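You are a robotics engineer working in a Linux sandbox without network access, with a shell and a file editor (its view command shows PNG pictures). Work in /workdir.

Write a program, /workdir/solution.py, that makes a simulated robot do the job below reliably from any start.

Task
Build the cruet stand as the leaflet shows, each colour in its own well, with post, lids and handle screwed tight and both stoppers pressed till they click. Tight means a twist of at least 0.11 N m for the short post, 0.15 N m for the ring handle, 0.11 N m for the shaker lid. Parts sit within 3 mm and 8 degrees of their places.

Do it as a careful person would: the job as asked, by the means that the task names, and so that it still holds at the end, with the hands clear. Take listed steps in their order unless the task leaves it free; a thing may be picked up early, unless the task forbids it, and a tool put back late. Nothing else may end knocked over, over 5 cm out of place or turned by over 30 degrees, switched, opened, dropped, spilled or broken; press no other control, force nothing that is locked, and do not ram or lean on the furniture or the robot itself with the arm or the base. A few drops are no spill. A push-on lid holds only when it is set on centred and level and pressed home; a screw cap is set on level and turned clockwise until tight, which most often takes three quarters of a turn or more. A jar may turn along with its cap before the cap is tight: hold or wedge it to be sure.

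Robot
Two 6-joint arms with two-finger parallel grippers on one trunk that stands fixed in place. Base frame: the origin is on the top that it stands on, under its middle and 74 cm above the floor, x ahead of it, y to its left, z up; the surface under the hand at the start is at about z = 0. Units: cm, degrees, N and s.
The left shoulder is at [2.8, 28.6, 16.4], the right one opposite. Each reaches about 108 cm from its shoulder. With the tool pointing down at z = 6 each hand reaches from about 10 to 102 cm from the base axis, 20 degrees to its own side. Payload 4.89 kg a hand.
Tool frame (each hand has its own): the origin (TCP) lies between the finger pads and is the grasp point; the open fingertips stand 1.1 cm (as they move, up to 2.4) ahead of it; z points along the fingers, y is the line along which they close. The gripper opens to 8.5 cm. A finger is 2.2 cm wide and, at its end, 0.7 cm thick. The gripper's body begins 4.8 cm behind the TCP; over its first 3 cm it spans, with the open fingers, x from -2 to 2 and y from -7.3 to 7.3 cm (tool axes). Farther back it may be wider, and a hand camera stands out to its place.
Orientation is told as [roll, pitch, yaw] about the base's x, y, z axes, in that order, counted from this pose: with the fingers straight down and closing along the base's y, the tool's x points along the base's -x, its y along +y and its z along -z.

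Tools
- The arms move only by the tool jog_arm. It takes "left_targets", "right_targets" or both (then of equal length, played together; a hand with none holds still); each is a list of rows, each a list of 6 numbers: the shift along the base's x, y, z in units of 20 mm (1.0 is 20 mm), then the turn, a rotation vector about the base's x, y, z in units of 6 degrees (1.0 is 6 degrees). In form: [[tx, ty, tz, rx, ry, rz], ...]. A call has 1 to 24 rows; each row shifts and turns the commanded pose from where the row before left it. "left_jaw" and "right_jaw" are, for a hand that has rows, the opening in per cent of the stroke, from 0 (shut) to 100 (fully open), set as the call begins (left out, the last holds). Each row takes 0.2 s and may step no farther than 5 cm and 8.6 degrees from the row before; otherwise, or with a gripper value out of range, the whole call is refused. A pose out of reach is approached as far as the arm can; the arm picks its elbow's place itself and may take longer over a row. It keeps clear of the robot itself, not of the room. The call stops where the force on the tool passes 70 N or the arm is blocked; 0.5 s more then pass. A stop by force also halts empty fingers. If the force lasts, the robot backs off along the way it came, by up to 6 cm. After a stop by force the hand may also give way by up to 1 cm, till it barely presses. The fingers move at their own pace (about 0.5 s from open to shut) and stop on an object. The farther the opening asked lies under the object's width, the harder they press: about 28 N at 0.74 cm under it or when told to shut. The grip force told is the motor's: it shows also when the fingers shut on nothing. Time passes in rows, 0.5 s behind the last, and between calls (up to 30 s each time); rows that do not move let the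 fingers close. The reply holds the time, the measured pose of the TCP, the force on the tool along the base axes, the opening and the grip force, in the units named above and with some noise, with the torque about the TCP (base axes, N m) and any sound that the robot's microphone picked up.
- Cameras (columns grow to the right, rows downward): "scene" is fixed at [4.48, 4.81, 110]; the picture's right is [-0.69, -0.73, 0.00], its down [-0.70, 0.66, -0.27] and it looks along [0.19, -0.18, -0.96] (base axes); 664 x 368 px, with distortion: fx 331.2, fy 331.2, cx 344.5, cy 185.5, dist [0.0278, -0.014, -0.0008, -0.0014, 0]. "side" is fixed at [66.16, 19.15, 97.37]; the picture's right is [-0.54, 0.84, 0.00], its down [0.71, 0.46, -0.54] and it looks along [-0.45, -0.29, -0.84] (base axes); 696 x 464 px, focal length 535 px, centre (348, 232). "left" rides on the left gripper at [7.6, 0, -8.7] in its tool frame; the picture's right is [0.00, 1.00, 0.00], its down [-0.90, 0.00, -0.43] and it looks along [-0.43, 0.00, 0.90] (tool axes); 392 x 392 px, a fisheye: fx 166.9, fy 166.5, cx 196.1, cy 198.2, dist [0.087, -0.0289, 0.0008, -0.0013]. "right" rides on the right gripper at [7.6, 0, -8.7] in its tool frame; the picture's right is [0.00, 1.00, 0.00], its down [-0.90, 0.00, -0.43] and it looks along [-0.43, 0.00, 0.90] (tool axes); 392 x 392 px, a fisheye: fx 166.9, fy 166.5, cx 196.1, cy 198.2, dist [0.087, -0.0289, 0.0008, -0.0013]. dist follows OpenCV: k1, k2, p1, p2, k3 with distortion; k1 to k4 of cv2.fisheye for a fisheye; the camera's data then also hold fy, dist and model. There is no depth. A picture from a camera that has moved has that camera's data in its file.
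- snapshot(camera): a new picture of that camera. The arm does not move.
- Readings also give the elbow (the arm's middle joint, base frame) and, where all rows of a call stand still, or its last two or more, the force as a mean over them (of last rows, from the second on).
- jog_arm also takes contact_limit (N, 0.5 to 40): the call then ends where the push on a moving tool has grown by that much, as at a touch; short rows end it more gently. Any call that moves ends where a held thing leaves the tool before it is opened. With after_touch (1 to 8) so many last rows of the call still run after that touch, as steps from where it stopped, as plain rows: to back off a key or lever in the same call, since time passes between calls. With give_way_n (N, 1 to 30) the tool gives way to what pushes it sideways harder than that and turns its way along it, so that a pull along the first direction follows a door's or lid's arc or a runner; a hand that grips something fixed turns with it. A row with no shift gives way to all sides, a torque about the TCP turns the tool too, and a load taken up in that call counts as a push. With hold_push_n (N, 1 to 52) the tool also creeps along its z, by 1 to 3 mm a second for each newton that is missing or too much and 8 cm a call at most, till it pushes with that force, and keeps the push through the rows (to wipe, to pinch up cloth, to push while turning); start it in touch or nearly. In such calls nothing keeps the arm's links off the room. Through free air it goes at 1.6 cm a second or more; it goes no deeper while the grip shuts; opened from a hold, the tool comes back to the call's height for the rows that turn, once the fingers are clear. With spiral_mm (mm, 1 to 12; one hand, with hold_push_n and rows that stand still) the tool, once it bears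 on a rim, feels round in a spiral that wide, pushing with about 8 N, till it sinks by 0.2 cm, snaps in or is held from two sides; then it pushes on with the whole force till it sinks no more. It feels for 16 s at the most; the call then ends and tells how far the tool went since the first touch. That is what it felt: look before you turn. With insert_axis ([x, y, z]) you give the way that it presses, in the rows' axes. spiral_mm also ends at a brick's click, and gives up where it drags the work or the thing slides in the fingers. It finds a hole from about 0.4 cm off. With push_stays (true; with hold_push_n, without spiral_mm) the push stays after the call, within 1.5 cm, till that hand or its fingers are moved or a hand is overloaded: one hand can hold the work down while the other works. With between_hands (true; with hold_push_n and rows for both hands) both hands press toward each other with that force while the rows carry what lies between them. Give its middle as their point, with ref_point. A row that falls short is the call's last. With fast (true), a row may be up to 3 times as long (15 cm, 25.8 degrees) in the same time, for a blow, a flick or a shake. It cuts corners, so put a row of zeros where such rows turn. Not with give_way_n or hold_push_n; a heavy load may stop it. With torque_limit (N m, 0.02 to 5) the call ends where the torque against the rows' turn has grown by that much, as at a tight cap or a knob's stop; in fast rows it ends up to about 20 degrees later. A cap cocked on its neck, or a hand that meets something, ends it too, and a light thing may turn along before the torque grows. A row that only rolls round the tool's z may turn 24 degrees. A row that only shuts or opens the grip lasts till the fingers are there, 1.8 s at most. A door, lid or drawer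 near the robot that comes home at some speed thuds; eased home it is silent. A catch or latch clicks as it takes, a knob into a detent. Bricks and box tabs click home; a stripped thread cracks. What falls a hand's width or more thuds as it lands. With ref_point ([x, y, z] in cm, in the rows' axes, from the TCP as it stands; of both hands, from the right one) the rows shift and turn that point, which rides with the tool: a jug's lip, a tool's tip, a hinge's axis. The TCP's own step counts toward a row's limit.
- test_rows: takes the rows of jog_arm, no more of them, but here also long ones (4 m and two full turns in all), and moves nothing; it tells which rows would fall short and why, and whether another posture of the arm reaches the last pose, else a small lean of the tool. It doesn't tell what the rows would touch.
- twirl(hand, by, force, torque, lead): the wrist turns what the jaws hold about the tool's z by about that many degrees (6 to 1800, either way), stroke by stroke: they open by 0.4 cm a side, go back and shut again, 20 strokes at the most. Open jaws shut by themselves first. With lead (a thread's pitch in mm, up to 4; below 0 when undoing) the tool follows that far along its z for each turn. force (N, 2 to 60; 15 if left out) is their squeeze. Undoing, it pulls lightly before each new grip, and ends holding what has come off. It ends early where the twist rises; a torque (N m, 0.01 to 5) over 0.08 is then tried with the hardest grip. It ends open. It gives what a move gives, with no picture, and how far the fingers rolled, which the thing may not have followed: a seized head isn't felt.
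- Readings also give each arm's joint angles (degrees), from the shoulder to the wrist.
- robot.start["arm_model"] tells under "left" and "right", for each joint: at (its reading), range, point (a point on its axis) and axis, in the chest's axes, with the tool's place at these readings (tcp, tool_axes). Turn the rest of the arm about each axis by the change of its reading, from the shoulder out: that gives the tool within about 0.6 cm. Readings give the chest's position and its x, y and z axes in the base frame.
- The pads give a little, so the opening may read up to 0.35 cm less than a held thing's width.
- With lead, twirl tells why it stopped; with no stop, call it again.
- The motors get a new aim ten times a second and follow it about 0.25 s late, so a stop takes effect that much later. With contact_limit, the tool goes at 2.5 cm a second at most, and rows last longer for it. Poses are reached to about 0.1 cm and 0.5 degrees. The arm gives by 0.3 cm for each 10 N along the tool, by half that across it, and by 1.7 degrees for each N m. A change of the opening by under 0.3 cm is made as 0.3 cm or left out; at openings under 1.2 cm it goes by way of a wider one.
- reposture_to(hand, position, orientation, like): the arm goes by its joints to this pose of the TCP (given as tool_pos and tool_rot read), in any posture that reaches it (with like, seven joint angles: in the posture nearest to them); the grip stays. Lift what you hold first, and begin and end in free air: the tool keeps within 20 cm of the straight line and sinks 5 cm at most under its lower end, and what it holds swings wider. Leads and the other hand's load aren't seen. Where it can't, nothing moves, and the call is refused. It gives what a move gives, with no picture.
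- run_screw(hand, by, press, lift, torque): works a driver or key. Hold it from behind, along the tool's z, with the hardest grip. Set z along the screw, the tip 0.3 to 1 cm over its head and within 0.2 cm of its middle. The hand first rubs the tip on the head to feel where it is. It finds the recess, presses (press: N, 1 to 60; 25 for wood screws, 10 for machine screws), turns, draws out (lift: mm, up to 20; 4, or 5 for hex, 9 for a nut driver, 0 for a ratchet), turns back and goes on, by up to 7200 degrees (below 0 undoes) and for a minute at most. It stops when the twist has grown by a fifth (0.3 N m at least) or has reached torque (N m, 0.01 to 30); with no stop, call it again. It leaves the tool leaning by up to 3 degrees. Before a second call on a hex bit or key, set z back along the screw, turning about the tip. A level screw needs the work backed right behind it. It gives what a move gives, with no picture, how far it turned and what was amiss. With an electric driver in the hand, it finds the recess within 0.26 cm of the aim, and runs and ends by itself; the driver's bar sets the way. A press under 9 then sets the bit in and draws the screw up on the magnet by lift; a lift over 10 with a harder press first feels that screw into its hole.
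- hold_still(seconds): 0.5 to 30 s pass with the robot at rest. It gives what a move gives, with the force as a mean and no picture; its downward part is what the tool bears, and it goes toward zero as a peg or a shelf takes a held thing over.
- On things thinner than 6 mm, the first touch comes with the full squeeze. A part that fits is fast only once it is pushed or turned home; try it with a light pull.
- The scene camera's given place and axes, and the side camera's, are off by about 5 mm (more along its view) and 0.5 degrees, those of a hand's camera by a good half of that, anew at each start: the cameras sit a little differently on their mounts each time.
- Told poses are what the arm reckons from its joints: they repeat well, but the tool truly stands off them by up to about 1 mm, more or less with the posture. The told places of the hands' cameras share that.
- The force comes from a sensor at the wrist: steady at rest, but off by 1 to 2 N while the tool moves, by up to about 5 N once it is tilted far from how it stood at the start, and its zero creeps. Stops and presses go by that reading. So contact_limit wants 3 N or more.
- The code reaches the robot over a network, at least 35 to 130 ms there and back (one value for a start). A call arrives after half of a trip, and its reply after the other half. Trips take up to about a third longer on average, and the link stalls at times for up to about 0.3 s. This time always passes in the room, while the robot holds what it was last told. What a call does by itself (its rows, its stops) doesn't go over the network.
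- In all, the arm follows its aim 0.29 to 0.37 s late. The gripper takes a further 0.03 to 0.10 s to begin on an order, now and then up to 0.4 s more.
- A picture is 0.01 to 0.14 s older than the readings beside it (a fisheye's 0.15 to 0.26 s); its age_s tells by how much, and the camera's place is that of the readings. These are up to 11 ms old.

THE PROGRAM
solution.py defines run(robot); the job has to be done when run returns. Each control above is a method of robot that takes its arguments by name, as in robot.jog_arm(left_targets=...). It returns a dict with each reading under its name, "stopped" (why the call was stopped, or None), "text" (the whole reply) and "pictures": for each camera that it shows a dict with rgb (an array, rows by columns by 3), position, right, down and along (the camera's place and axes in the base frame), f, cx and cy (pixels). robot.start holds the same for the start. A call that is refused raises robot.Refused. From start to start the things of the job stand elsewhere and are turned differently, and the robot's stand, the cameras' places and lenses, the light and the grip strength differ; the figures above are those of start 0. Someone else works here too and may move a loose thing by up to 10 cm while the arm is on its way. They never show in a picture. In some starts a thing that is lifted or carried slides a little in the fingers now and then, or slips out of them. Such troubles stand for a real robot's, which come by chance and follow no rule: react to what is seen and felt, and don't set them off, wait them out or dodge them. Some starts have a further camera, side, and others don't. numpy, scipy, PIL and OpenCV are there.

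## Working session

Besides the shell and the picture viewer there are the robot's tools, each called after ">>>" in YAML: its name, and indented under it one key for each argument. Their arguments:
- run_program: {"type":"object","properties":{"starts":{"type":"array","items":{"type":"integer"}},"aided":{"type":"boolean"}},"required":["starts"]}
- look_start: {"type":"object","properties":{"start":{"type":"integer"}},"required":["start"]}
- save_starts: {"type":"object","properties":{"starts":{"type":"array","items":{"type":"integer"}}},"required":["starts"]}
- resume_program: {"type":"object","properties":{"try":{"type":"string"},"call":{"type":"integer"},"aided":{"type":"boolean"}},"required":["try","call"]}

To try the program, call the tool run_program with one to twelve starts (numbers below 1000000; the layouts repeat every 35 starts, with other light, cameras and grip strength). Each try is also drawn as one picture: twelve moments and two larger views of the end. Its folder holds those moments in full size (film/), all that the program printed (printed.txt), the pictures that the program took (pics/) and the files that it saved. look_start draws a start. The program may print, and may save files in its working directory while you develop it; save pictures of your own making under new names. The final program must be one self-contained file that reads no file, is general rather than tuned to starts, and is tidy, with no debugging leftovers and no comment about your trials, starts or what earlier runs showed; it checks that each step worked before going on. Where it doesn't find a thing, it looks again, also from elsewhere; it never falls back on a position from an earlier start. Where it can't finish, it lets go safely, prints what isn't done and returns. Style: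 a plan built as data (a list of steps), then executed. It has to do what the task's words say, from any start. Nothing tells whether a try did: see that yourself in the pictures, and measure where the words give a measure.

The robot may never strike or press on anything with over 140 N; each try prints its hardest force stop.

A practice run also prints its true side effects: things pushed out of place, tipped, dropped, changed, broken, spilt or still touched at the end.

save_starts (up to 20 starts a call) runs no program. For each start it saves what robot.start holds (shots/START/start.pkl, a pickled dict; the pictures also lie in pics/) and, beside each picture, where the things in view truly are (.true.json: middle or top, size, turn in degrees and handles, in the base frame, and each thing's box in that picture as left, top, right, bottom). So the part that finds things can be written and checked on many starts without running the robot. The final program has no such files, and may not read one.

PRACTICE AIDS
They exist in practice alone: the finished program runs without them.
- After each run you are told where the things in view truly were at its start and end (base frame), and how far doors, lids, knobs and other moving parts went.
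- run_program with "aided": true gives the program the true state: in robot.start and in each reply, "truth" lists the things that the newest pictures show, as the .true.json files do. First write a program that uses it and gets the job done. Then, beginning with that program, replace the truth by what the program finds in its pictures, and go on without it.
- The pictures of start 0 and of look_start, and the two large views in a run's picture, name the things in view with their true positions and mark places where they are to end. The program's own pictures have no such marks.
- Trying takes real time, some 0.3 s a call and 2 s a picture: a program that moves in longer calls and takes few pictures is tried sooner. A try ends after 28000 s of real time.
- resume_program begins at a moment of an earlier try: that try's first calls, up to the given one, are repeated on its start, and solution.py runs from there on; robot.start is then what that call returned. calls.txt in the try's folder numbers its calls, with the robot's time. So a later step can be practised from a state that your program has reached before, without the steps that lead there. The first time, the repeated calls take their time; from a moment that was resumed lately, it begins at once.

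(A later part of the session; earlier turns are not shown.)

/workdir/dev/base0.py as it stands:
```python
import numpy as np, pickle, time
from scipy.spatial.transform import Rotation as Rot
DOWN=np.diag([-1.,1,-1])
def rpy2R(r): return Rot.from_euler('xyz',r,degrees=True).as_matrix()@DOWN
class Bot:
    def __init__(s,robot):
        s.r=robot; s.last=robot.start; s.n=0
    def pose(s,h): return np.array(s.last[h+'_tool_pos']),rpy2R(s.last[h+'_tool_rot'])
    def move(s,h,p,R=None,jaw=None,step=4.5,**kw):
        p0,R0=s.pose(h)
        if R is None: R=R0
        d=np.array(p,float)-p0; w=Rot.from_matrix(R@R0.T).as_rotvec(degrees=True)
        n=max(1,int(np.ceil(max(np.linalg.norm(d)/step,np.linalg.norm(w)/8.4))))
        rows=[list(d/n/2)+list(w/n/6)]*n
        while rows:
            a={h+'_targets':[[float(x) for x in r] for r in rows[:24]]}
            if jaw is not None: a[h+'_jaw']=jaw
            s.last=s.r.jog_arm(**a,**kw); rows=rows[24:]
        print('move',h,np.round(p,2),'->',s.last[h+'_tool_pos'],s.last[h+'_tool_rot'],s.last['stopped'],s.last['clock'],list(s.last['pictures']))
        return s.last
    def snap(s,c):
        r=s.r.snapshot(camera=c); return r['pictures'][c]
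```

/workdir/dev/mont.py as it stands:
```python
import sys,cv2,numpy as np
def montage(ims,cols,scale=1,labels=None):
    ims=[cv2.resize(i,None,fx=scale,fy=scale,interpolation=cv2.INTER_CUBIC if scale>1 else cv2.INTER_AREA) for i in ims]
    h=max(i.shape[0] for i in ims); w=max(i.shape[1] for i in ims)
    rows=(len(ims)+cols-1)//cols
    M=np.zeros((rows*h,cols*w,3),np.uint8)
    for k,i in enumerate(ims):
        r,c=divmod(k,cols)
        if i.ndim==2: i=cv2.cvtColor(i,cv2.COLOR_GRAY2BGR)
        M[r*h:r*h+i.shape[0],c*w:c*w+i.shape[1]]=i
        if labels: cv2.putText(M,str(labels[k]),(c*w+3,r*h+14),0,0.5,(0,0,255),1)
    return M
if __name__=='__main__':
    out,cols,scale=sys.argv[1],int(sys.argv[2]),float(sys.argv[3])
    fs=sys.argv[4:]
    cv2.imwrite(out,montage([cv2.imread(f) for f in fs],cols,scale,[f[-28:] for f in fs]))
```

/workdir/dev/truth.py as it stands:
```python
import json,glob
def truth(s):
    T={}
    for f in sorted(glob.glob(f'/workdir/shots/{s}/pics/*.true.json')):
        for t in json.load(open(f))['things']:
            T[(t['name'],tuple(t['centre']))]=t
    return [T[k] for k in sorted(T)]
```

View /workdir/tmp/m.png

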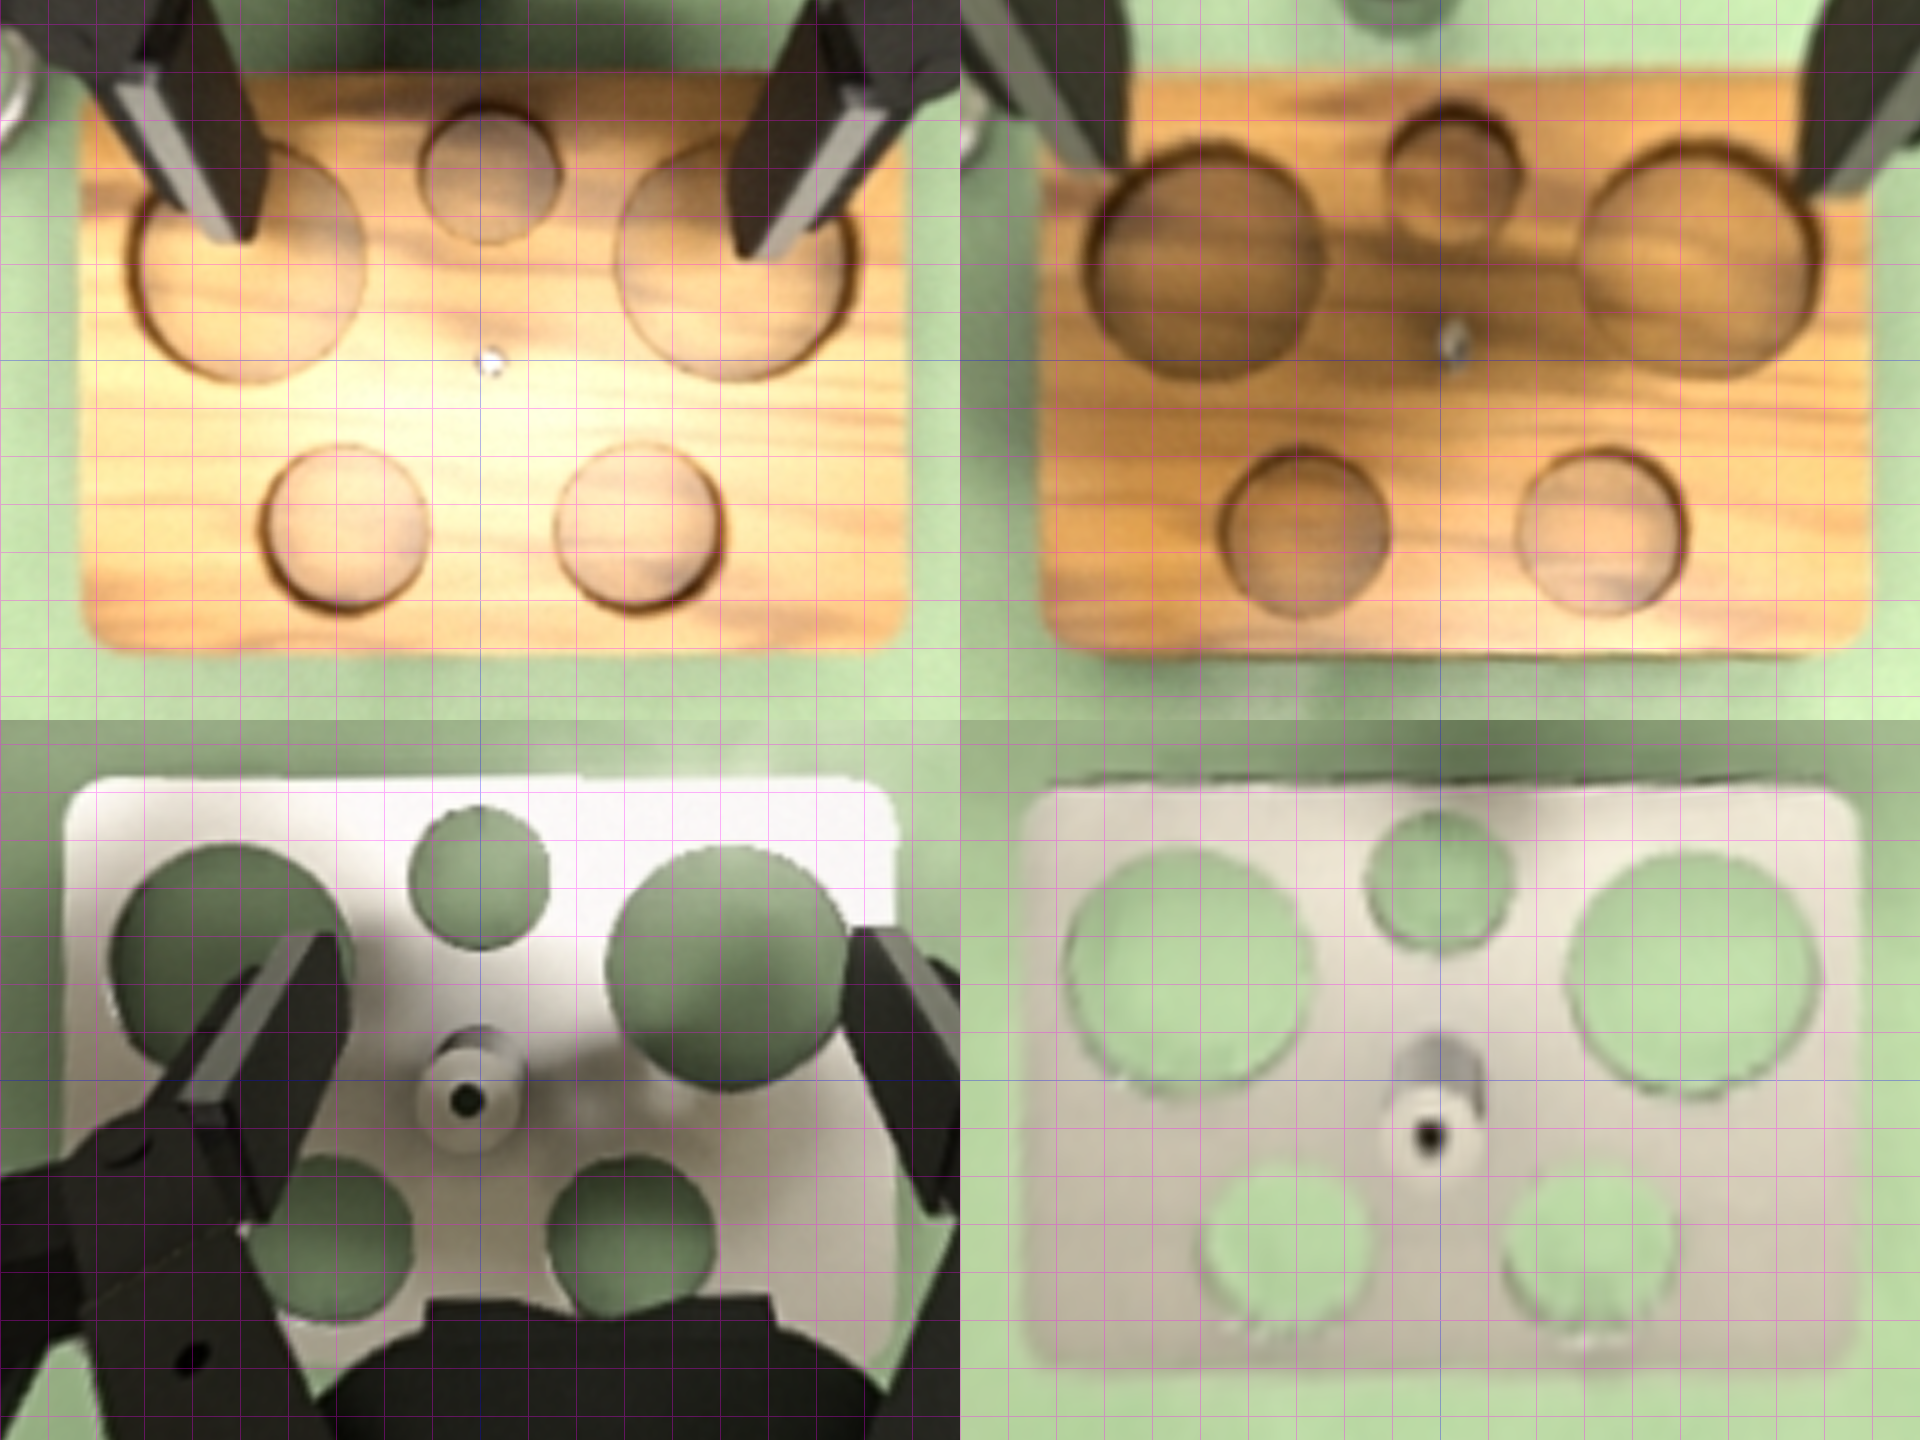

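View /workdir/tmp/m2.png

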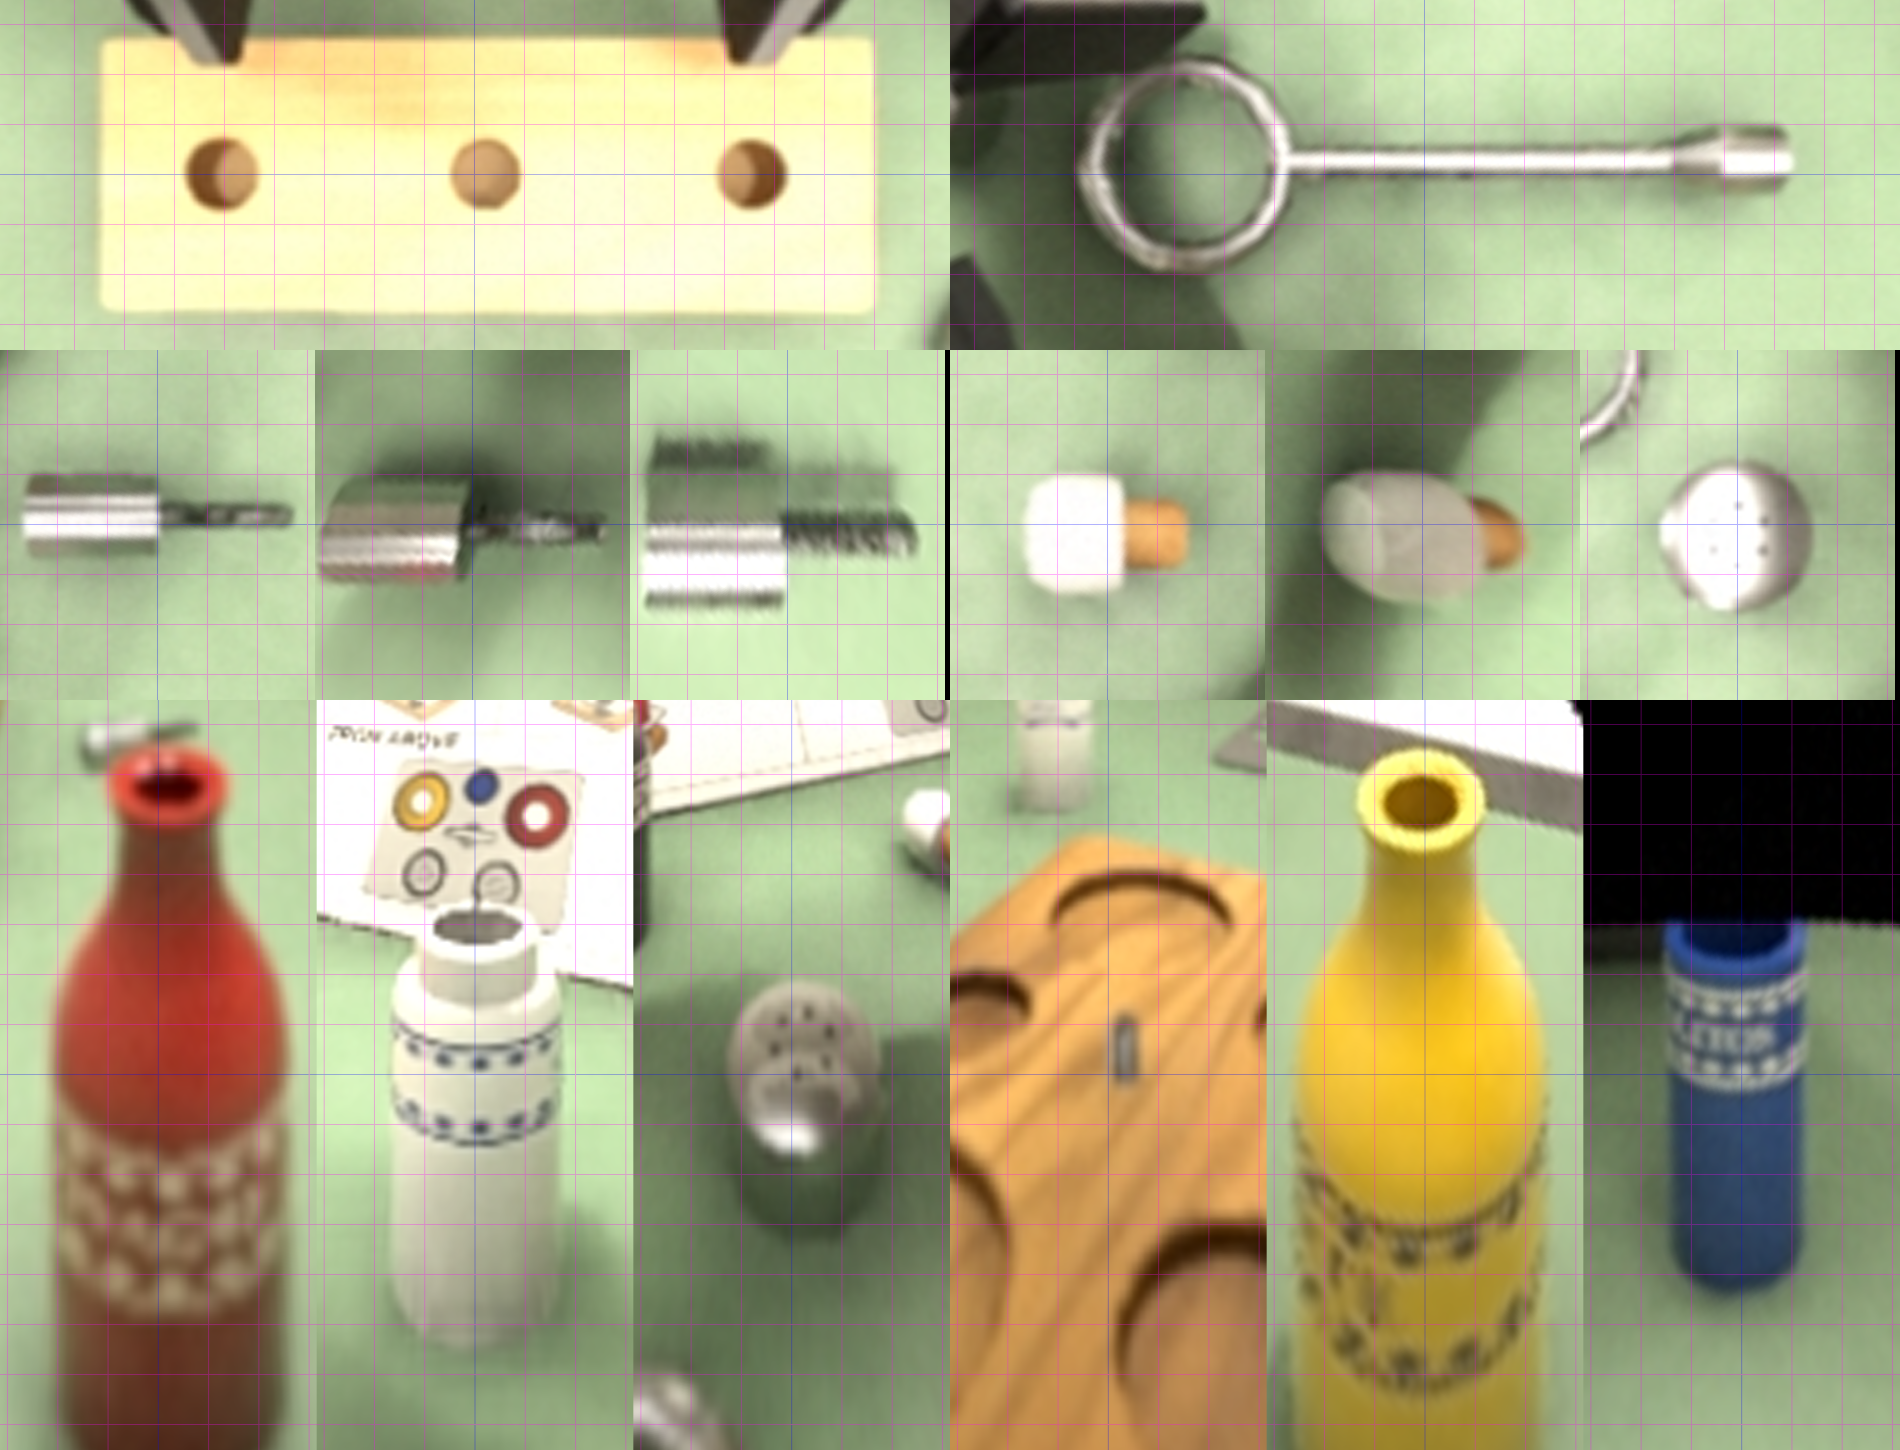

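```bash
cd /workdir; cat dev/base0.py > solution.py; cat >> solution.py <<'E'
def run(robot):
    b=Bot(robot)
    def P(tag,r,h='left'):
        b.last=r
        extra=[l for l in r['text'].split('\n') if not l.startswith(('left_','right_','chest','clock'))]
        print(tag,r['clock'],r[h+'_tool_pos'],r[h+'_tool_rot'],'F',r[h+'_wrist_force'],r.get(h+'_mean force'),'T',r[h+'_wrist_torque'],'w',r[h+'_width'],r[h+'_grip_force'],r['stopped'],extra[1:])
    Z=[0,0,0,0,0,0]
    b.move('right',[35,-50,35])
    b.move('left',[45,25,35]); b.move('left',[35,35,10])
    for i in range(3): P('still',robot.hold_still(seconds=.5))
    for i in range(4): P('+x',robot.jog_arm(left_targets=[[2,0,0,0,0,1]]))
    for i in range(2): P('still',robot.hold_still(seconds=.5))
    for i in range(4): P('-x',robot.jog_arm(left_targets=[[-2,0,0,0,0,-1]]))
    for i in range(2): P('still',robot.hold_still(seconds=.5))
    for i in range(4): P('small',robot.jog_arm(left_targets=[[0.01,0,0,0,0,0],Z,Z]))
    t=time.time()
    P('fast',robot.jog_arm(left_targets=[[0,0,5,0,0,4]]*2+[Z]+[[0,0,-5,0,0,-4]]*2,fast=True))
    for i in range(2): P('still',robot.hold_still(seconds=.5))
    pics=[]
    for jaw in (100,80,60,40,20,0):
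        P('jaw%d'%jaw,robot.jog_arm(left_targets=[Z]*2,left_jaw=jaw))
        b.move('left',[35,35,3.2])
        P('touch',robot.jog_arm(left_targets=[[0,0,-.06,0,0,0]]*24,contact_limit=4))
        P('still',robot.jog_arm(left_targets=[Z]*3))
        P('up',robot.jog_arm(left_targets=[[0,0,1,0,0,0],Z,Z]))
        pics.append(b.snap('left'))
    print(time.time()-t)
    r=robot.test_rows(left_targets=[[0,0,5,0,0,0],[-10,0,0,0,0,0],[-5,0,0,0,0,0]]); print({k:v for k,v in r.items() if k!='truth'})
    r=robot.test_rows(left_targets=[[0,0,5,0,0,0],[5,0,0,0,0,10]]); print({k:v for k,v in r.items() if k!='truth'})
    pickle.dump(pics,open('jaw.pkl','wb'))
E
```

```text
(no output)
```

>>> run_program:
  starts: [0]

```text
start 0: the program ran to its end; ended at 73 s after 63 calls; force stops 0; side effects: none; picture: runs/005_start0/film.png
truly, at the start (base frame, cm): cruet stand foot middle [32.1, -7.8, 1.6], turned -88.0 degrees; guard plate middle [33.3, -38.1, 0.9], turned 91.0 degrees; oil cruet middle [26.3, -52.3, 5.9], turned -41.0 degrees; vinegar cruet middle [18.0, 11.3, 5.9], turned -11.0 degrees; salt shaker middle [43.6, -21.8, 3.5], turned 21.0 degrees; pepper shaker middle [49.0, 5.9, 3.5], turned -46.0 degrees; toothpick cup middle [11.5, -24.4, 3.1], turned -57.0 degrees; short post middle [19.1, -9.9, 0.9], turned -156.0 degrees; ring handle middle [34.3, 7.9, 0.6], turned 60.0 degrees; shaker lid middle [42.2, -6.1, 0.9], turned 79.0 degrees; shaker lid middle [42.7, 1.4, 0.9], turned -152.0 degrees; cruet stopper middle [47.8, -6.2, 1.3], turned -176.0 degrees; cruet stopper middle [18.7, 2.6, 1.3], turned 33.0 degrees; leaflet middle [64.4, -3.1, 13.3], turned -87.0 degrees; parts block middle [43.0, 18.5, 1.2], turned -90.0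 degrees
truly, at the end (base frame, cm): cruet stand foot middle [32.1, -7.8, 1.6], turned -88.0 degrees; guard plate middle [33.3, -38.1, 0.9], turned 91.0 degrees; oil cruet middle [26.3, -52.3, 5.9], turned -41.0 degrees; vinegar cruet middle [18.0, 11.3, 5.9], turned -11.0 degrees; salt shaker middle [43.6, -21.8, 3.5], turned 21.0 degrees; pepper shaker middle [49.0, 5.9, 3.5], turned -46.0 degrees; toothpick cup middle [11.5, -24.4, 3.1], turned -57.0 degrees; short post middle [19.1, -9.9, 0.9], turned -156.0 degrees; ring handle middle [34.3, 7.9, 0.6], turned 60.0 degrees; shaker lid middle [42.2, -6.1, 0.9], turned 79.0 degrees; shaker lid middle [42.7, 1.4, 0.9], turned -152.0 degrees; cruet stopper middle [47.8, -6.2, 1.3], turned -176.0 degrees; cruet stopper middle [18.7, 2.6, 1.3], turned 33.0 degrees; parts block middle [43.0, 18.5, 1.2], turned -90.0 degrees
, 35.06, 2.34] [0.0, 0.0, 0.1] F [0.1, -0.1, 0.5] [0.24, 0.06, 0.6] T [-0.01, 0.0, 0.01] w 3.44 0.1 None []
up 59.7 [35.02, 35.03, 4.26] [0.0, 0.0, 0.0] F [0.2, 0.1, 0.2] [-0.19, 0.13, 0.37] T [-0.02, 0.04, -0.02] w 3.44 0.0 None []
jaw20 61.0 [35.02, 35.04, 4.26] [0.0, 0.0, 0.0] F [0.1, 0.2, 0.2] [0.09, 0.09, 0.15] T [-0.04, 0.03, -0.02] w 1.72 0.1 None []
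move left [35.  35.   3.2] -> [34.97, 34.97, 3.3] [0.0, 0.0, 0.0] None 61.8 []
touch 64.1 [34.97, 34.94, 2.43] [0.0, 0.0, 0.0] F [0.0, 0.1, 1.0] None T [-0.02, 0.01, 0.01] w 1.72 0.0 stopped in row 9 (left hand): the force on the tool changed by as much as was asked; the commanded pose now lies on the row's line, as far along as the tool got ["stopped in row 9 (left hand): the force on the tool changed by as much as was asked; the commanded pose now lies on the row's line, as far along as the tool got"]
still 65.4 [34.97, 34.94, 2.43] [0.0, 0.0, 0.0] F [0.0, 0.2, 0.6] [-0.04, 0.22, 0.71] T [-0.04, 0.02, 0.0] w 1.72 0.1 None []
up 66.6 [34.96, 34.97, 4.47] [0.0, 0.0, 0.1] F [0.3, 0.2, 0.6] [-0.07, 0.02, 0.57] T [-0.03, 0.05, -0.01] w 1.72 0.0 None []
jaw0 67.8 [34.96, 34.97, 4.47] [0.0, 0.0, 0.1] F [0.3, 0.2, 0.4] [0.25, 0.09, 0.45] T [-0.03, 0.06, -0.01] w 0.0 20.1 None []
move left [35.  35.   3.2] -> [35.08, 35.05, 3.17] [0.0, 0.1, 0.1] None 68.6 []
touch 70.8 [35.03, 35.02, 2.39] [0.0, 0.0, 0.1] F [0.4, -0.3, 0.8] None T [0.02, 0.07, 0.0] w 0.0 20.4 stopped in row 8 (left hand): the force on the tool changed by as much as was asked; the commanded pose now lies on the row's line, as far along as the tool got ["stopped in row 8 (left hand): the force on the tool changed by as much as was asked; the commanded pose now lies on the row's line, as far along as the tool got"]
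still 72.0 [35.03, 35.02, 2.39] [0.0, 0.0, 0.1] F [0.6, -0.2, 0.7] [0.51, -0.24, 0.78] T [0.03, 0.07, 0.0] w 0.0 20.2 None []
up 73.3 [35.02, 35.0, 4.41] [0.0, 0.0, 0.1] F [0.4, -0.1, 0.0] [0.04, -0.15, 0.32] T [0.01, 0.06, -0.01] w 0.0 21.0 None []
15.982383012771606
{'stopped': None, 'text': "left hand would fall short: row 2, 3 (row 2: the arm would meet the robot's body; short by 8.6 cm and 0.0 degrees; no clear posture reaches the last pose from here)", 'left hand would fall short': "row 2, 3 (row 2: the arm would meet the robot's body; short by 8.6 cm and 0.0 degrees; no clear posture reaches the last pose from here)", 'pictures': {}}
{'stopped': None, 'text': 'every row is in reach', 'every row is in reach': '', 'pictures': {}}
```

```bash
cd /workdir; d=$(ls -d runs/* | tail -1); grep -v '^move' $d/printed.txt | cut -c1-700 | head -36
```

```text
still 6.8 [35.08, 34.93, 10.04] [-0.1, 0.0, 0.0] F [0.8, -0.1, 0.5] [0.59, -0.05, 0.31] T [0.0, 0.12, 0.01] w 8.53 0.1 None []
still 7.9 [35.07, 34.93, 10.04] [-0.1, 0.0, 0.0] F [0.7, -0.1, 0.4] [0.63, -0.05, 0.29] T [0.01, 0.1, 0.0] w 8.53 0.0 None []
still 8.9 [35.07, 34.93, 10.04] [-0.1, 0.0, 0.0] F [0.7, 0.0, 0.3] [0.64, -0.03, 0.31] T [0.0, 0.08, 0.0] w 8.53 0.0 None []
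+x 9.7 [39.05, 34.91, 9.96] [0.0, 0.1, 6.0] F [-0.1, -0.1, 0.1] None T [-0.02, -0.01, -0.01] w 8.53 0.0 None []
+x 10.5 [43.09, 34.99, 9.99] [0.1, 0.3, 12.0] F [0.1, -0.1, 0.1] None T [0.0, 0.01, 0.0] w 8.53 0.1 None []
+x 11.4 [47.06, 34.91, 10.02] [0.1, 0.1, 17.8] F [0.2, -0.1, -0.1] None T [-0.01, 0.02, 0.0] w 8.53 0.0 None []
+x 12.2 [51.03, 34.93, 10.01] [0.1, 0.1, 23.8] F [-0.1, 0.1, 0.1] None T [-0.04, -0.02, -0.01] w 8.53 0.0 None []
still 13.2 [51.05, 34.93, 10.01] [0.0, -0.1, 23.8] F [-0.1, 0.2, 0.0] [-0.08, 0.25, -0.06] T [-0.05, -0.01, 0.0] w 8.53 0.0 None []
still 14.2 [51.05, 34.93, 10.01] [0.0, -0.1, 23.8] F [0.0, 0.2, -0.1] [-0.11, 0.24, -0.05] T [-0.04, 0.01, -0.01] w 8.53 0.0 None []
-x 15.1 [47.06, 34.88, 10.0] [-0.1, -0.1, 18.0] F [0.5, 0.3, 0.4] None T [-0.04, 0.08, -0.02] w 8.53 0.1 None []
-x 16.0 [43.04, 34.95, 10.0] [0.0, 0.0, 12.2] F [-0.2, 0.1, 0.0] None T [0.0, -0.02, -0.01] w 8.53 0.0 None []
-x 16.8 [39.05, 34.96, 9.97] [-0.1, -0.1, 6.3] F [0.2, 0.3, 0.1] None T [-0.03, 0.05, 0.0] w 8.53 0.2 None []
-x 17.6 [35.08, 34.93, 9.96] [-0.1, -0.1, 0.0] F [0.3, 0.2, 0.1] None T [-0.02, 0.06, -0.01] w 8.53 0.0 None []
still 18.7 [35.03, 34.95, 9.97] [-0.1, 0.1, 0.1] F [0.4, 0.3, 0.1] [0.34, 0.38, 0.19] T [-0.03, 0.05, 0.0] w 8.53 0.0 None []
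still 19.7 [35.03, 34.95, 9.97] [-0.1, 0.1, 0.1] F [0.6, 0.3, 0.1] [0.36, 0.36, 0.2] T [-0.04, 0.09, 0.0] w 8.53 0.1 None []
small 20.9 [35.03, 34.95, 9.97] [-0.1, 0.1, 0.1] F [0.4, 0.3, 0.1] [0.37, 0.35, 0.21] T [-0.04, 0.06, 0.0] w 8.53 0.1 None []
small 22.1 [35.03, 34.95, 9.97] [-0.1, 0.1, 0.1] F [0.4, 0.5, 0.3] [0.36, 0.37, 0.2] T [-0.06, 0.05, 0.0] w 8.53 0.1 None []
small 23.3 [35.03, 34.95, 9.97] [-0.1, 0.1, 0.1] F [0.3, 0.4, 0.2] [0.39, 0.35, 0.19] T [-0.04, 0.05, 0.0] w 8.53 0.0 None []
small 24.5 [35.03, 34.95, 9.97] [-0.1, 0.1, 0.1] F [0.6, 0.3, 0.1] [0.4, 0.32, 0.25] T [-0.03, 0.08, -0.01] w 8.53 0.1 None []
fast 26.1 [35.14, 34.95, 10.09] [-0.1, 0.4, 0.0] F [0.2, 0.1, 0.6] None T [-0.02, 0.04, 0.0] w 8.53 0.0 None []
still 27.2 [35.16, 34.96, 10.05] [0.0, 0.0, 0.0] F [0.2, -0.2, 0.5] [0.28, -0.2, 0.54] T [0.04, 0.03, 0.01] w 8.53 0.2 None []
still 28.2 [35.16, 34.96, 10.05] [0.0, 0.0, 0.0] F [0.3, 0.0, 0.6] [0.28, -0.23, 0.56] T [0.01, 0.04, 0.0] w 8.53 0.2 None []
jaw100 29.2 [35.16, 34.96, 10.05] [0.0, 0.0, 0.0] F [0.4, -0.4, 0.5] [0.31, -0.19, 0.53] T [0.07, 0.06, 0.01] w 8.53 0.0 None []
touch 34.7 [35.01, 35.0, 1.07] [0.0, 0.0, 0.1] F [0.1, 0.1, 0.9] None T [-0.03, 0.0, 0.01] w 8.53 0.3 stopped in row 19 (left hand): the force on the tool changed by as much as was asked; the commanded pose now lies on the row's line, as far along as the tool got ["stopped in row 19 (left hand): the force on the tool changed by as much as was asked; the commanded pose now lies on the row's line, as far along as the tool got"]
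still 35.9 [35.01, 35.0, 1.07] [0.0, 0.0, 0.1] F [0.3, 0.3, 0.7] [0.31, 0.15, 0.79] T [-0.04, 0.03, 0.01] w 8.53 0.0 None []
up 37.1 [34.99, 34.98, 3.08] [0.0, 0.0, 0.1] F [0.2, 0.1, 0.2] [-0.08, 0.1, 0.36] T [-0.01, 0.03, -0.02] w 8.53 0.1 None []
jaw80 38.4 [34.99, 34.98, 3.07] [0.0, 0.0, 0.1] F [0.2, 0.2, 0.3] [0.21, 0.24, 0.26] T [-0.03, 0.04, -0.03] w 6.84 0.1 None []
touch 42.7 [35.04, 35.03, 1.67] [0.0, 0.0, 0.1] F [0.5, 0.3, 0.8] None T [-0.04, 0.09, 0.01] w 6.84 0.1 stopped in row 15 (left hand): the force on the tool changed by as much as was asked; the commanded pose now lies on the row's line, as far along as the tool got ["stopped in row 15 (left hand): the force on the tool changed by as much as was asked; the commanded pose now lies on the row's line, as far along as the tool got"]
still 43.9 [35.04, 35.03, 1.67] [0.0, 0.0, 0.1] F [0.7, 0.3, 0.8] [0.52, 0.17, 0.88] T [-0.05, 0.08, 0.01] w 6.84 0.0 None []
up 45.1 [35.0, 35.0, 3.64] [0.0, 0.0, 0.0] F [0.2, -0.1, 0.3] [-0.05, -0.08, 0.49] T [0.0, 0.03, -0.02] w 6.84 0.0 None []
jaw60 46.4 [35.0, 35.0, 3.64] [0.0, 0.0, 0.0] F [0.2, -0.1, 0.2] [0.19, -0.07, 0.25] T [0.01, 0.03, -0.01] w 5.12 0.0 None []
touch 50.2 [35.05, 34.98, 2.05] [0.0, 0.0, 0.0] F [0.3, 0.2, 1.2] None T [-0.03, 0.03, 0.02] w 5.12 0.4 stopped in row 12 (left hand): the force on the tool changed by as much as was asked; the commanded pose now lies on the row's line, as far along as the tool got ["stopped in row 12 (left hand): the force on the tool changed by as much as was asked; the commanded pose now lies on the row's line, as far along as the tool got"]
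still 51.4 [35.05, 34.98, 2.05] [0.0, 0.0, 0.1] F [0.5, 0.2, 0.9] [0.38, 0.14, 1.16] T [-0.05, 0.04, 0.01] w 5.12 0.2 None []
up 52.6 [34.95, 34.99, 4.07] [0.0, 0.0, 0.1] F [-0.1, -0.1, 0.4] [-0.22, -0.08, 0.62] T [0.0, -0.01, -0.02] w 5.12 0.0 None []
jaw40 54.0 [34.95, 34.99, 4.07] [0.0, 0.0, 0.0] F [-0.1, -0.2, 0.3] [-0.05, 0.02, 0.4] T [0.02, -0.02, -0.02] w 3.44 0.0 None []
touch 57.3 [35.05, 35.06, 2.34] [0.0, 0.0, 0.0] F [0.2, 0.0, 1.1] None T [-0.03, 0.01, 0.01] w 3.44 0.1 stopped in row 10 (left hand): the force on the tool changed by as much as was asked; the commanded pose now lies on the row's line, as far along as the tool got ["stopped in row 10 (left hand): the force on the tool changed by as much as was asked; the commanded pose now lies on the row's line, as far along as the tool got"]
```

```bash
cd /workdir
cat > dev/exp0.py <<'E'
import numpy as np, pickle, time
from scipy.spatial.transform import Rotation as Rot
DOWN=np.diag([-1.,1,-1]); UP=np.array([0,0,1.])
def rpy2R(r): return Rot.from_euler('xyz',r,degrees=True).as_matrix()@DOWN
def tool(yaw,tilt=0): return rpy2R([0,tilt,yaw])
def ax(d): return np.array([np.cos(np.radians(d)),np.sin(np.radians(d)),0])
def Rz(d): return Rot.from_euler('z',d,degrees=True).as_matrix()
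Z=[0.]*6
class H:
    def __init__(s,robot,side):
        s.r=robot; s.h=side; s.take(robot.start); s.sync()
    def take(s,r):
        s.last=r; h=s.h
        s.p=np.array(r[h+'_tool_pos']); s.R=rpy2R(r[h+'_tool_rot']); s.w=r[h+'_width']; s.q=r[h+'_joint angles']
        s.F=np.array(r.get(h+'_mean force') or r[h+'_wrist_force']); s.T=np.array(r[h+'_wrist_torque'])
    def sync(s): s.cp,s.cR=s.p.copy(),s.R.copy()
    def log(s,tag):
        r=s.last;h=s.h
        extra=[l for l in r['text'].split('\n') if not l.startswith(('left_','right_','chest','clock','left joints','right joints'))]
        print(tag,r['clock'],r[h+'_tool_pos'],r[h+'_tool_rot'],'F',s.F.round(1).tolist(),'T',r[h+'_wrist_torque'],'w',s.w,r[h+'_grip_force'],'q7',s.q[6],' | '.join(e.split('; the commanded')[0] for e in extra)[:330])
    def jog(s,rows,jaw=None,tag=None,**kw):
        a={s.h+'_targets':[[float(x) for x in r] for r in rows]}
        if jaw is not None: a[s.h+'_jaw']=float(np.clip(jaw/8.53*100,0,100))
        s.take(s.r.jog_arm(**a,**kw))
        if s.last['stopped'] or 'hold_push_n' in kw or 'give_way_n' in kw or 'ref_point' in kw: s.sync()
        else:
            for r in rows:
                s.cp=s.cp+np.array(r[:3])*2; s.cR=Rot.from_rotvec(np.array(r[3:])*6,degrees=True).as_matrix()@s.cR
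        if tag or s.last['stopped']: s.log(tag or 'STOP')
        return s.last
    def move(s,p,R=None,jaw=None,step=4.5,tag=None,still=0,**kw):
        if R is None: R=s.cR
        d=np.array(p,float)-s.cp; w=Rot.from_matrix(R@s.cR.T).as_rotvec(degrees=True)
        n=max(1,int(np.ceil(max(np.linalg.norm(d)/step,np.linalg.norm(w)/8.4))))
        rows=[list(d/n/2)+list(w/n/6)]*n+[Z]*still
        while rows:
            s.jog(rows[:24],jaw,tag if len(rows)<=24 else None,**kw); rows=rows[24:]
            if s.last['stopped']: break
    def by(s,d,**kw): s.move(s.cp+np.array(d,float),**kw)
    def over(s,p,R=None,h=22,jaw=None,**kw):
        if s.cp[2]<h-.1: s.move([s.cp[0],s.cp[1],h])
        s.move([p[0],p[1],max(h,p[2])],R,jaw=jaw); s.move(p,R,**kw)
    def jaw(s,w,tag=None): s.jog([Z]*2,w,tag)
    def touch(s,d,lim=4,tag='touch',step=.15): s.by([0,0,-d],step=max(step,d/24),contact_limit=lim,tag=tag)
    def roll(s,deg,step=20,tag=None,lead=0,**kw):
        n=int(np.ceil(abs(deg)/step)); z=s.cR[:,2]
        s.jog([list(z*lead*deg/360/n/2)+list(z*deg/n/6)]*n,tag=tag,**kw)
    def still(s,n=3,tag=None): s.jog([Z]*n,tag=tag)
    def snap(s,c=None):
        r=s.r.snapshot(camera=c or s.h); s.truth=r.get('truth'); return r['pictures'][c or s.h]
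    def show(s,*names,c='side'):
        s.snap(c)
        for t in s.truth:
            if any(n in t['name'] for n in names): print('   truth',t['name'],t['centre'],'yaw',t['yaw'],'tilt',t['tilt'],t['foot_top_z'])
    def call(s,name,tag=None,**kw):
        s.take(getattr(s.r,name)(hand=s.h,**kw)); s.sync(); s.log(tag or name)
E
cat dev/exp0.py > solution.py; cat >> solution.py <<'E'
def run(robot):
    L=H(robot,'left'); R=H(robot,'right')
    R.move([35,-50,30]); L.move([45,25,30])
    # post: stud points to yaw -156
    c=np.array([19.1,-9.9,.85]); u=ax(-156)
    body=c-u*1.35
    # vertical pick, lay it down turned
    h=R
    h.over([body[0],body[1],4],tool(24),jaw=4,h=25)
    h.touch(2.5); h.by([0,0,.2]); h.jaw(0,'shut'); h.still(); h.snap()
    h.by([0,0,8]); h.show('post')
    h.move([30,-24,8],tool(110)); h.touch(7,step=.3); h.jaw(4); h.by([0,0,8]); h.show('post')
    u=ax(-70); body=np.array([30,-24,.85])
    T=tool(-70,45)
    h.move([30,-24,18],tool(20)); h.move([30,-24,18],T)
    p=body-T[:,2]*2.3+UP*0
    h.move(p+UP*3); h.still(); h.snap()
    h.touch(4); h.by([0,0,.15]); h.jaw(0,'shut'); h.still(); h.snap(); h.show('post')
    h.by([0,0,15]); h.move(h.cp,tool(-70,0)); h.move(h.cp,tool(-20,-20)); h.move(h.cp,tool(60,-45)); h.still(tag='up'); h.snap(); h.show('post')
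    L.move([42,2,12],tool(-120,-45)); L.still(); L.snap()
    L.move([30,0,14],tool(-90,-55)); L.still(); L.snap()
E
```

```text
(no output)
```

>>> run_program:
  starts: [0]
  aided: true

```text
start 0: the program ran to its end; ended at 60 s after 40 calls; force stops 0; side effects: cruet post is still touched; picture: runs/006_start0/film.png
truly, at the start (base frame, cm): cruet stand foot middle [32.1, -7.8, 1.6], turned -88.0 degrees; guard plate middle [33.3, -38.1, 0.9], turned 91.0 degrees; oil cruet middle [26.3, -52.3, 5.9], turned -41.0 degrees; vinegar cruet middle [18.0, 11.3, 5.9], turned -11.0 degrees; salt shaker middle [43.6, -21.8, 3.5], turned 21.0 degrees; pepper shaker middle [49.0, 5.9, 3.5], turned -46.0 degrees; toothpick cup middle [11.5, -24.4, 3.1], turned -57.0 degrees; short post middle [19.1, -9.9, 0.9], turned -156.0 degrees; ring handle middle [34.3, 7.9, 0.6], turned 60.0 degrees; shaker lid middle [42.2, -6.1, 0.9], turned 79.0 degrees; shaker lid middle [42.7, 1.4, 0.9], turned -152.0 degrees; cruet stopper middle [47.8, -6.2, 1.3], turned -176.0 degrees; cruet stopper middle [18.7, 2.6, 1.3], turned 33.0 degrees; leaflet middle [64.4, -3.1, 13.3], turned -87.0 degrees; parts block middle [43.0, 18.5, 1.2], turned -90.0 degrees
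truly, at the end (base frame, cm): cruet stand foot middle [32.1, -7.8, 1.6], turned -88.0 degrees; guard plate middle [33.3, -38.1, 0.9], turned 91.0 degrees; oil cruet middle [26.3, -52.3, 5.9], turned -41.0 degrees; vinegar cruet middle [18.0, 11.3, 5.9], turned -11.0 degrees; salt shaker middle [43.6, -21.8, 3.5], turned 21.0 degrees; pepper shaker middle [49.0, 5.9, 3.5], turned -46.0 degrees; toothpick cup middle [11.5, -24.4, 3.1], turned -57.0 degrees; short post middle [32.0, -24.9, 16.8], turned -155.0 degrees; ring handle middle [34.3, 7.9, 0.6], turned 60.0 degrees; shaker lid middle [42.2, -6.1, 0.9], turned 79.0 degrees; shaker lid middle [42.7, 1.4, 0.9], turned -152.0 degrees; cruet stopper middle [47.8, -6.2, 1.3], turned -176.0 degrees; cruet stopper middle [18.7, 2.6, 1.3], turned 33.0 degrees; parts block middle [43.0, 18.5, 1.2], turned -90.0 degrees; leaflet middle [64.4, -3.1, 13.3], turned -87.0 degrees
touch 12.0 [20.27, -9.38, 2.23] [-0.1, 0.0, 24.1] F [-0.4, 0.2, 0.6] T [-0.07, -0.07, 0.04] w 4.0 0.1 q7 20.3 stopped in row 14 (right hand): the force on the tool changed by as much as was asked
shut 14.0 [20.3, -9.34, 2.43] [-0.1, 0.0, 24.1] F [-0.6, 0.2, -0.3] T [-0.03, -0.12, 0.02] w 1.76 28.0 q7 20.3 
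   truth short post [19.0, -10.0, 8.9] yaw -66.0 tilt 90 [8.0, 9.8]
touch 24.0 [29.93, -23.99, 2.41] [0.4, 0.1, 109.6] F [-0.4, 0.1, 0.2] T [0.0, -0.08, 0.04] w 1.76 27.2 q7 -99.2 stopped in row 21 (right hand): the force on the tool changed by as much as was asked
   truth short post [30.3, -25.3, 0.9] yaw -160.0 tilt 90 [0.0, 1.8]
touch 39.5 [30.57, -25.56, 2.37] [0.1, 45.2, -69.4] F [-1.7, 0.9, -0.7] T [0.05, -0.2, -0.08] w 4.0 0.1 q7 34.3 stopped in row 21 (right hand): the force on the tool changed by as much as was asked
shut 41.5 [30.59, -25.56, 2.46] [0.1, 45.2, -69.3] F [-1.9, 1.0, -0.4] T [-0.05, -0.21, -0.07] w 1.8 28.0 q7 34.3 
   truth short post [30.5, -25.2, 0.9] yaw -153.0 tilt 90 [-0.1, 1.9]
up 51.1 [30.61, -25.52, 17.49] [5.8, -32.9, 18.0] F [-2.0, -0.3, -1.8] T [0.08, -0.32, 0.01] w 1.8 28.1 q7 -31.4 
   truth short post [32.0, -24.9, 16.8] yaw -155.0 tilt 13 [13.9, 19.7]
```

```bash
cd /workdir; cat > dev/last.sh <<'E'
#!/bin/bash
# montage of the last run's pictures: last.sh cols scale [tail count]
d=$(ls -d /workdir/runs/* | tail -1); cd $d/pics
python3 /workdir/dev/mont.py /workdir/tmp/m.png $1 $2 $(ls *.png | grep -v '^000' | grep -E "${4:-png}" | tail -${3:-100})
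E
chmod +x dev/last.sh; dev/last.sh 4 1 100 'left|right'
```

```text
(no output)
```

View /workdir/tmp/m.png

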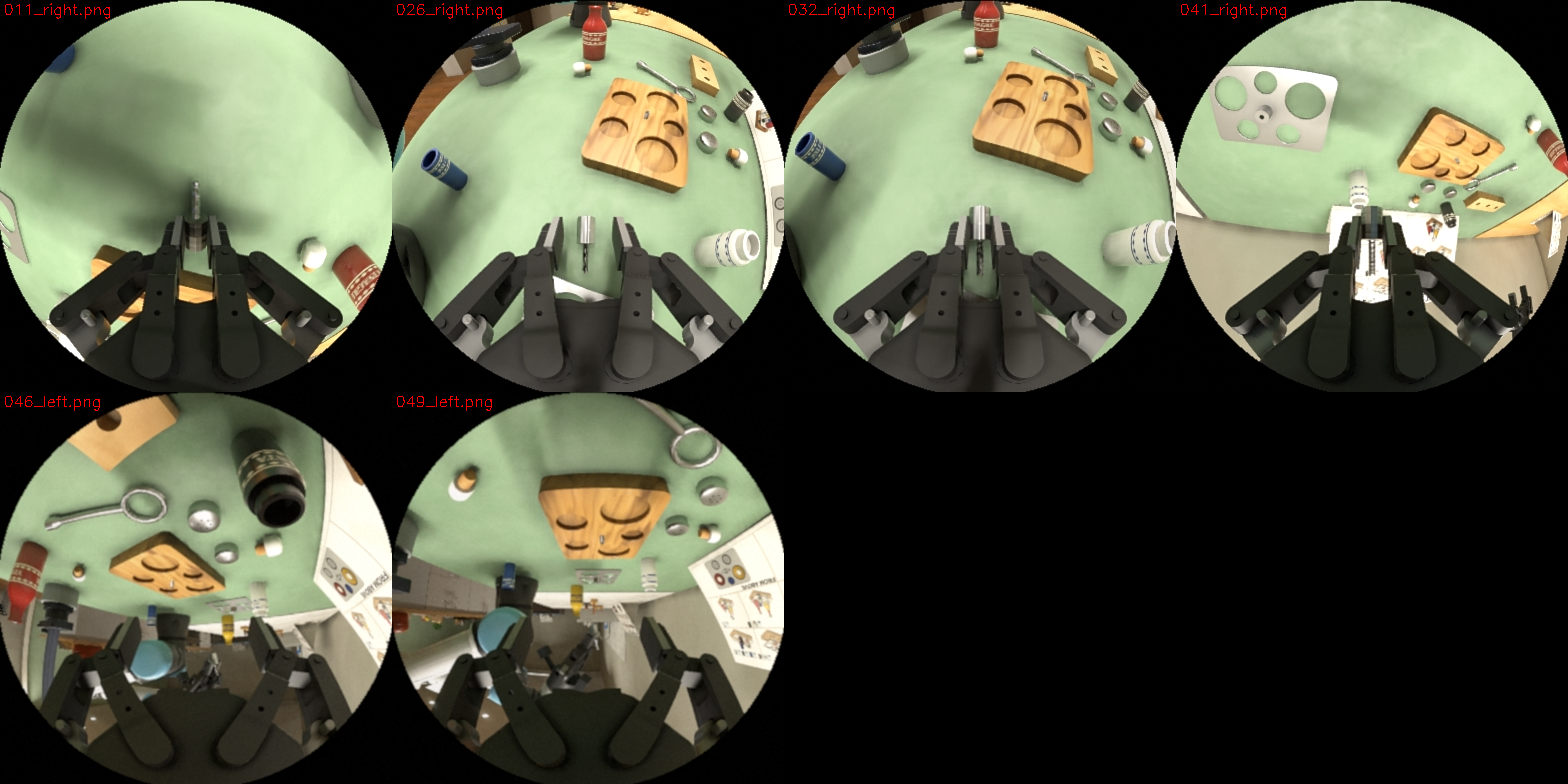

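```bash
cd /workdir; cat dev/exp0.py > solution.py; cat >> solution.py <<'E'
def run(robot):
    L=H(robot,'left'); R=H(robot,'right')
    L.by([0,0,12]); L.move([45,35,26],tool(0))
    h=R
    h.move([42,-14,18],tool(20,-45),tag='a'); h.move([39,-16,18],tool(60,-45),tag='b'); h.move([36,-18,18],tool(90,-45),tag='c'); h.sync()
    h.move([32,-21,6],tool(140,-45),tag='d'); h.show('post')
    h.touch(5); h.show('post'); h.jaw(4); h.by(-h.cR[:,2]*4); h.by([0,0,8]); h.show('post')
    t=[t for t in h.truth if 'post' in t['name']][0]['centre']
    h.move([t[0],t[1],8],tool(90)); h.still(); h.snap()
    h.move([t[0],t[1],2.9],jaw=3); h.jaw(0,'shut'); h.jaw(3); h.roll(90); h.jaw(0,'shut'); h.by([0,0,6]); h.still(); h.snap(); h.show('post')
    h.move([32.1,-7.8,9],tool(0)); h.move([32.1,-7.8,6.8],still=3,tag='hover'); h.snap()
    h.touch(3); h.show('post','foot')
    h.jog([Z]*3,hold_push_n=8,spiral_mm=4,tag='spiral'); h.show('post','foot'); h.snap()
E
```

```text
(no output)
```

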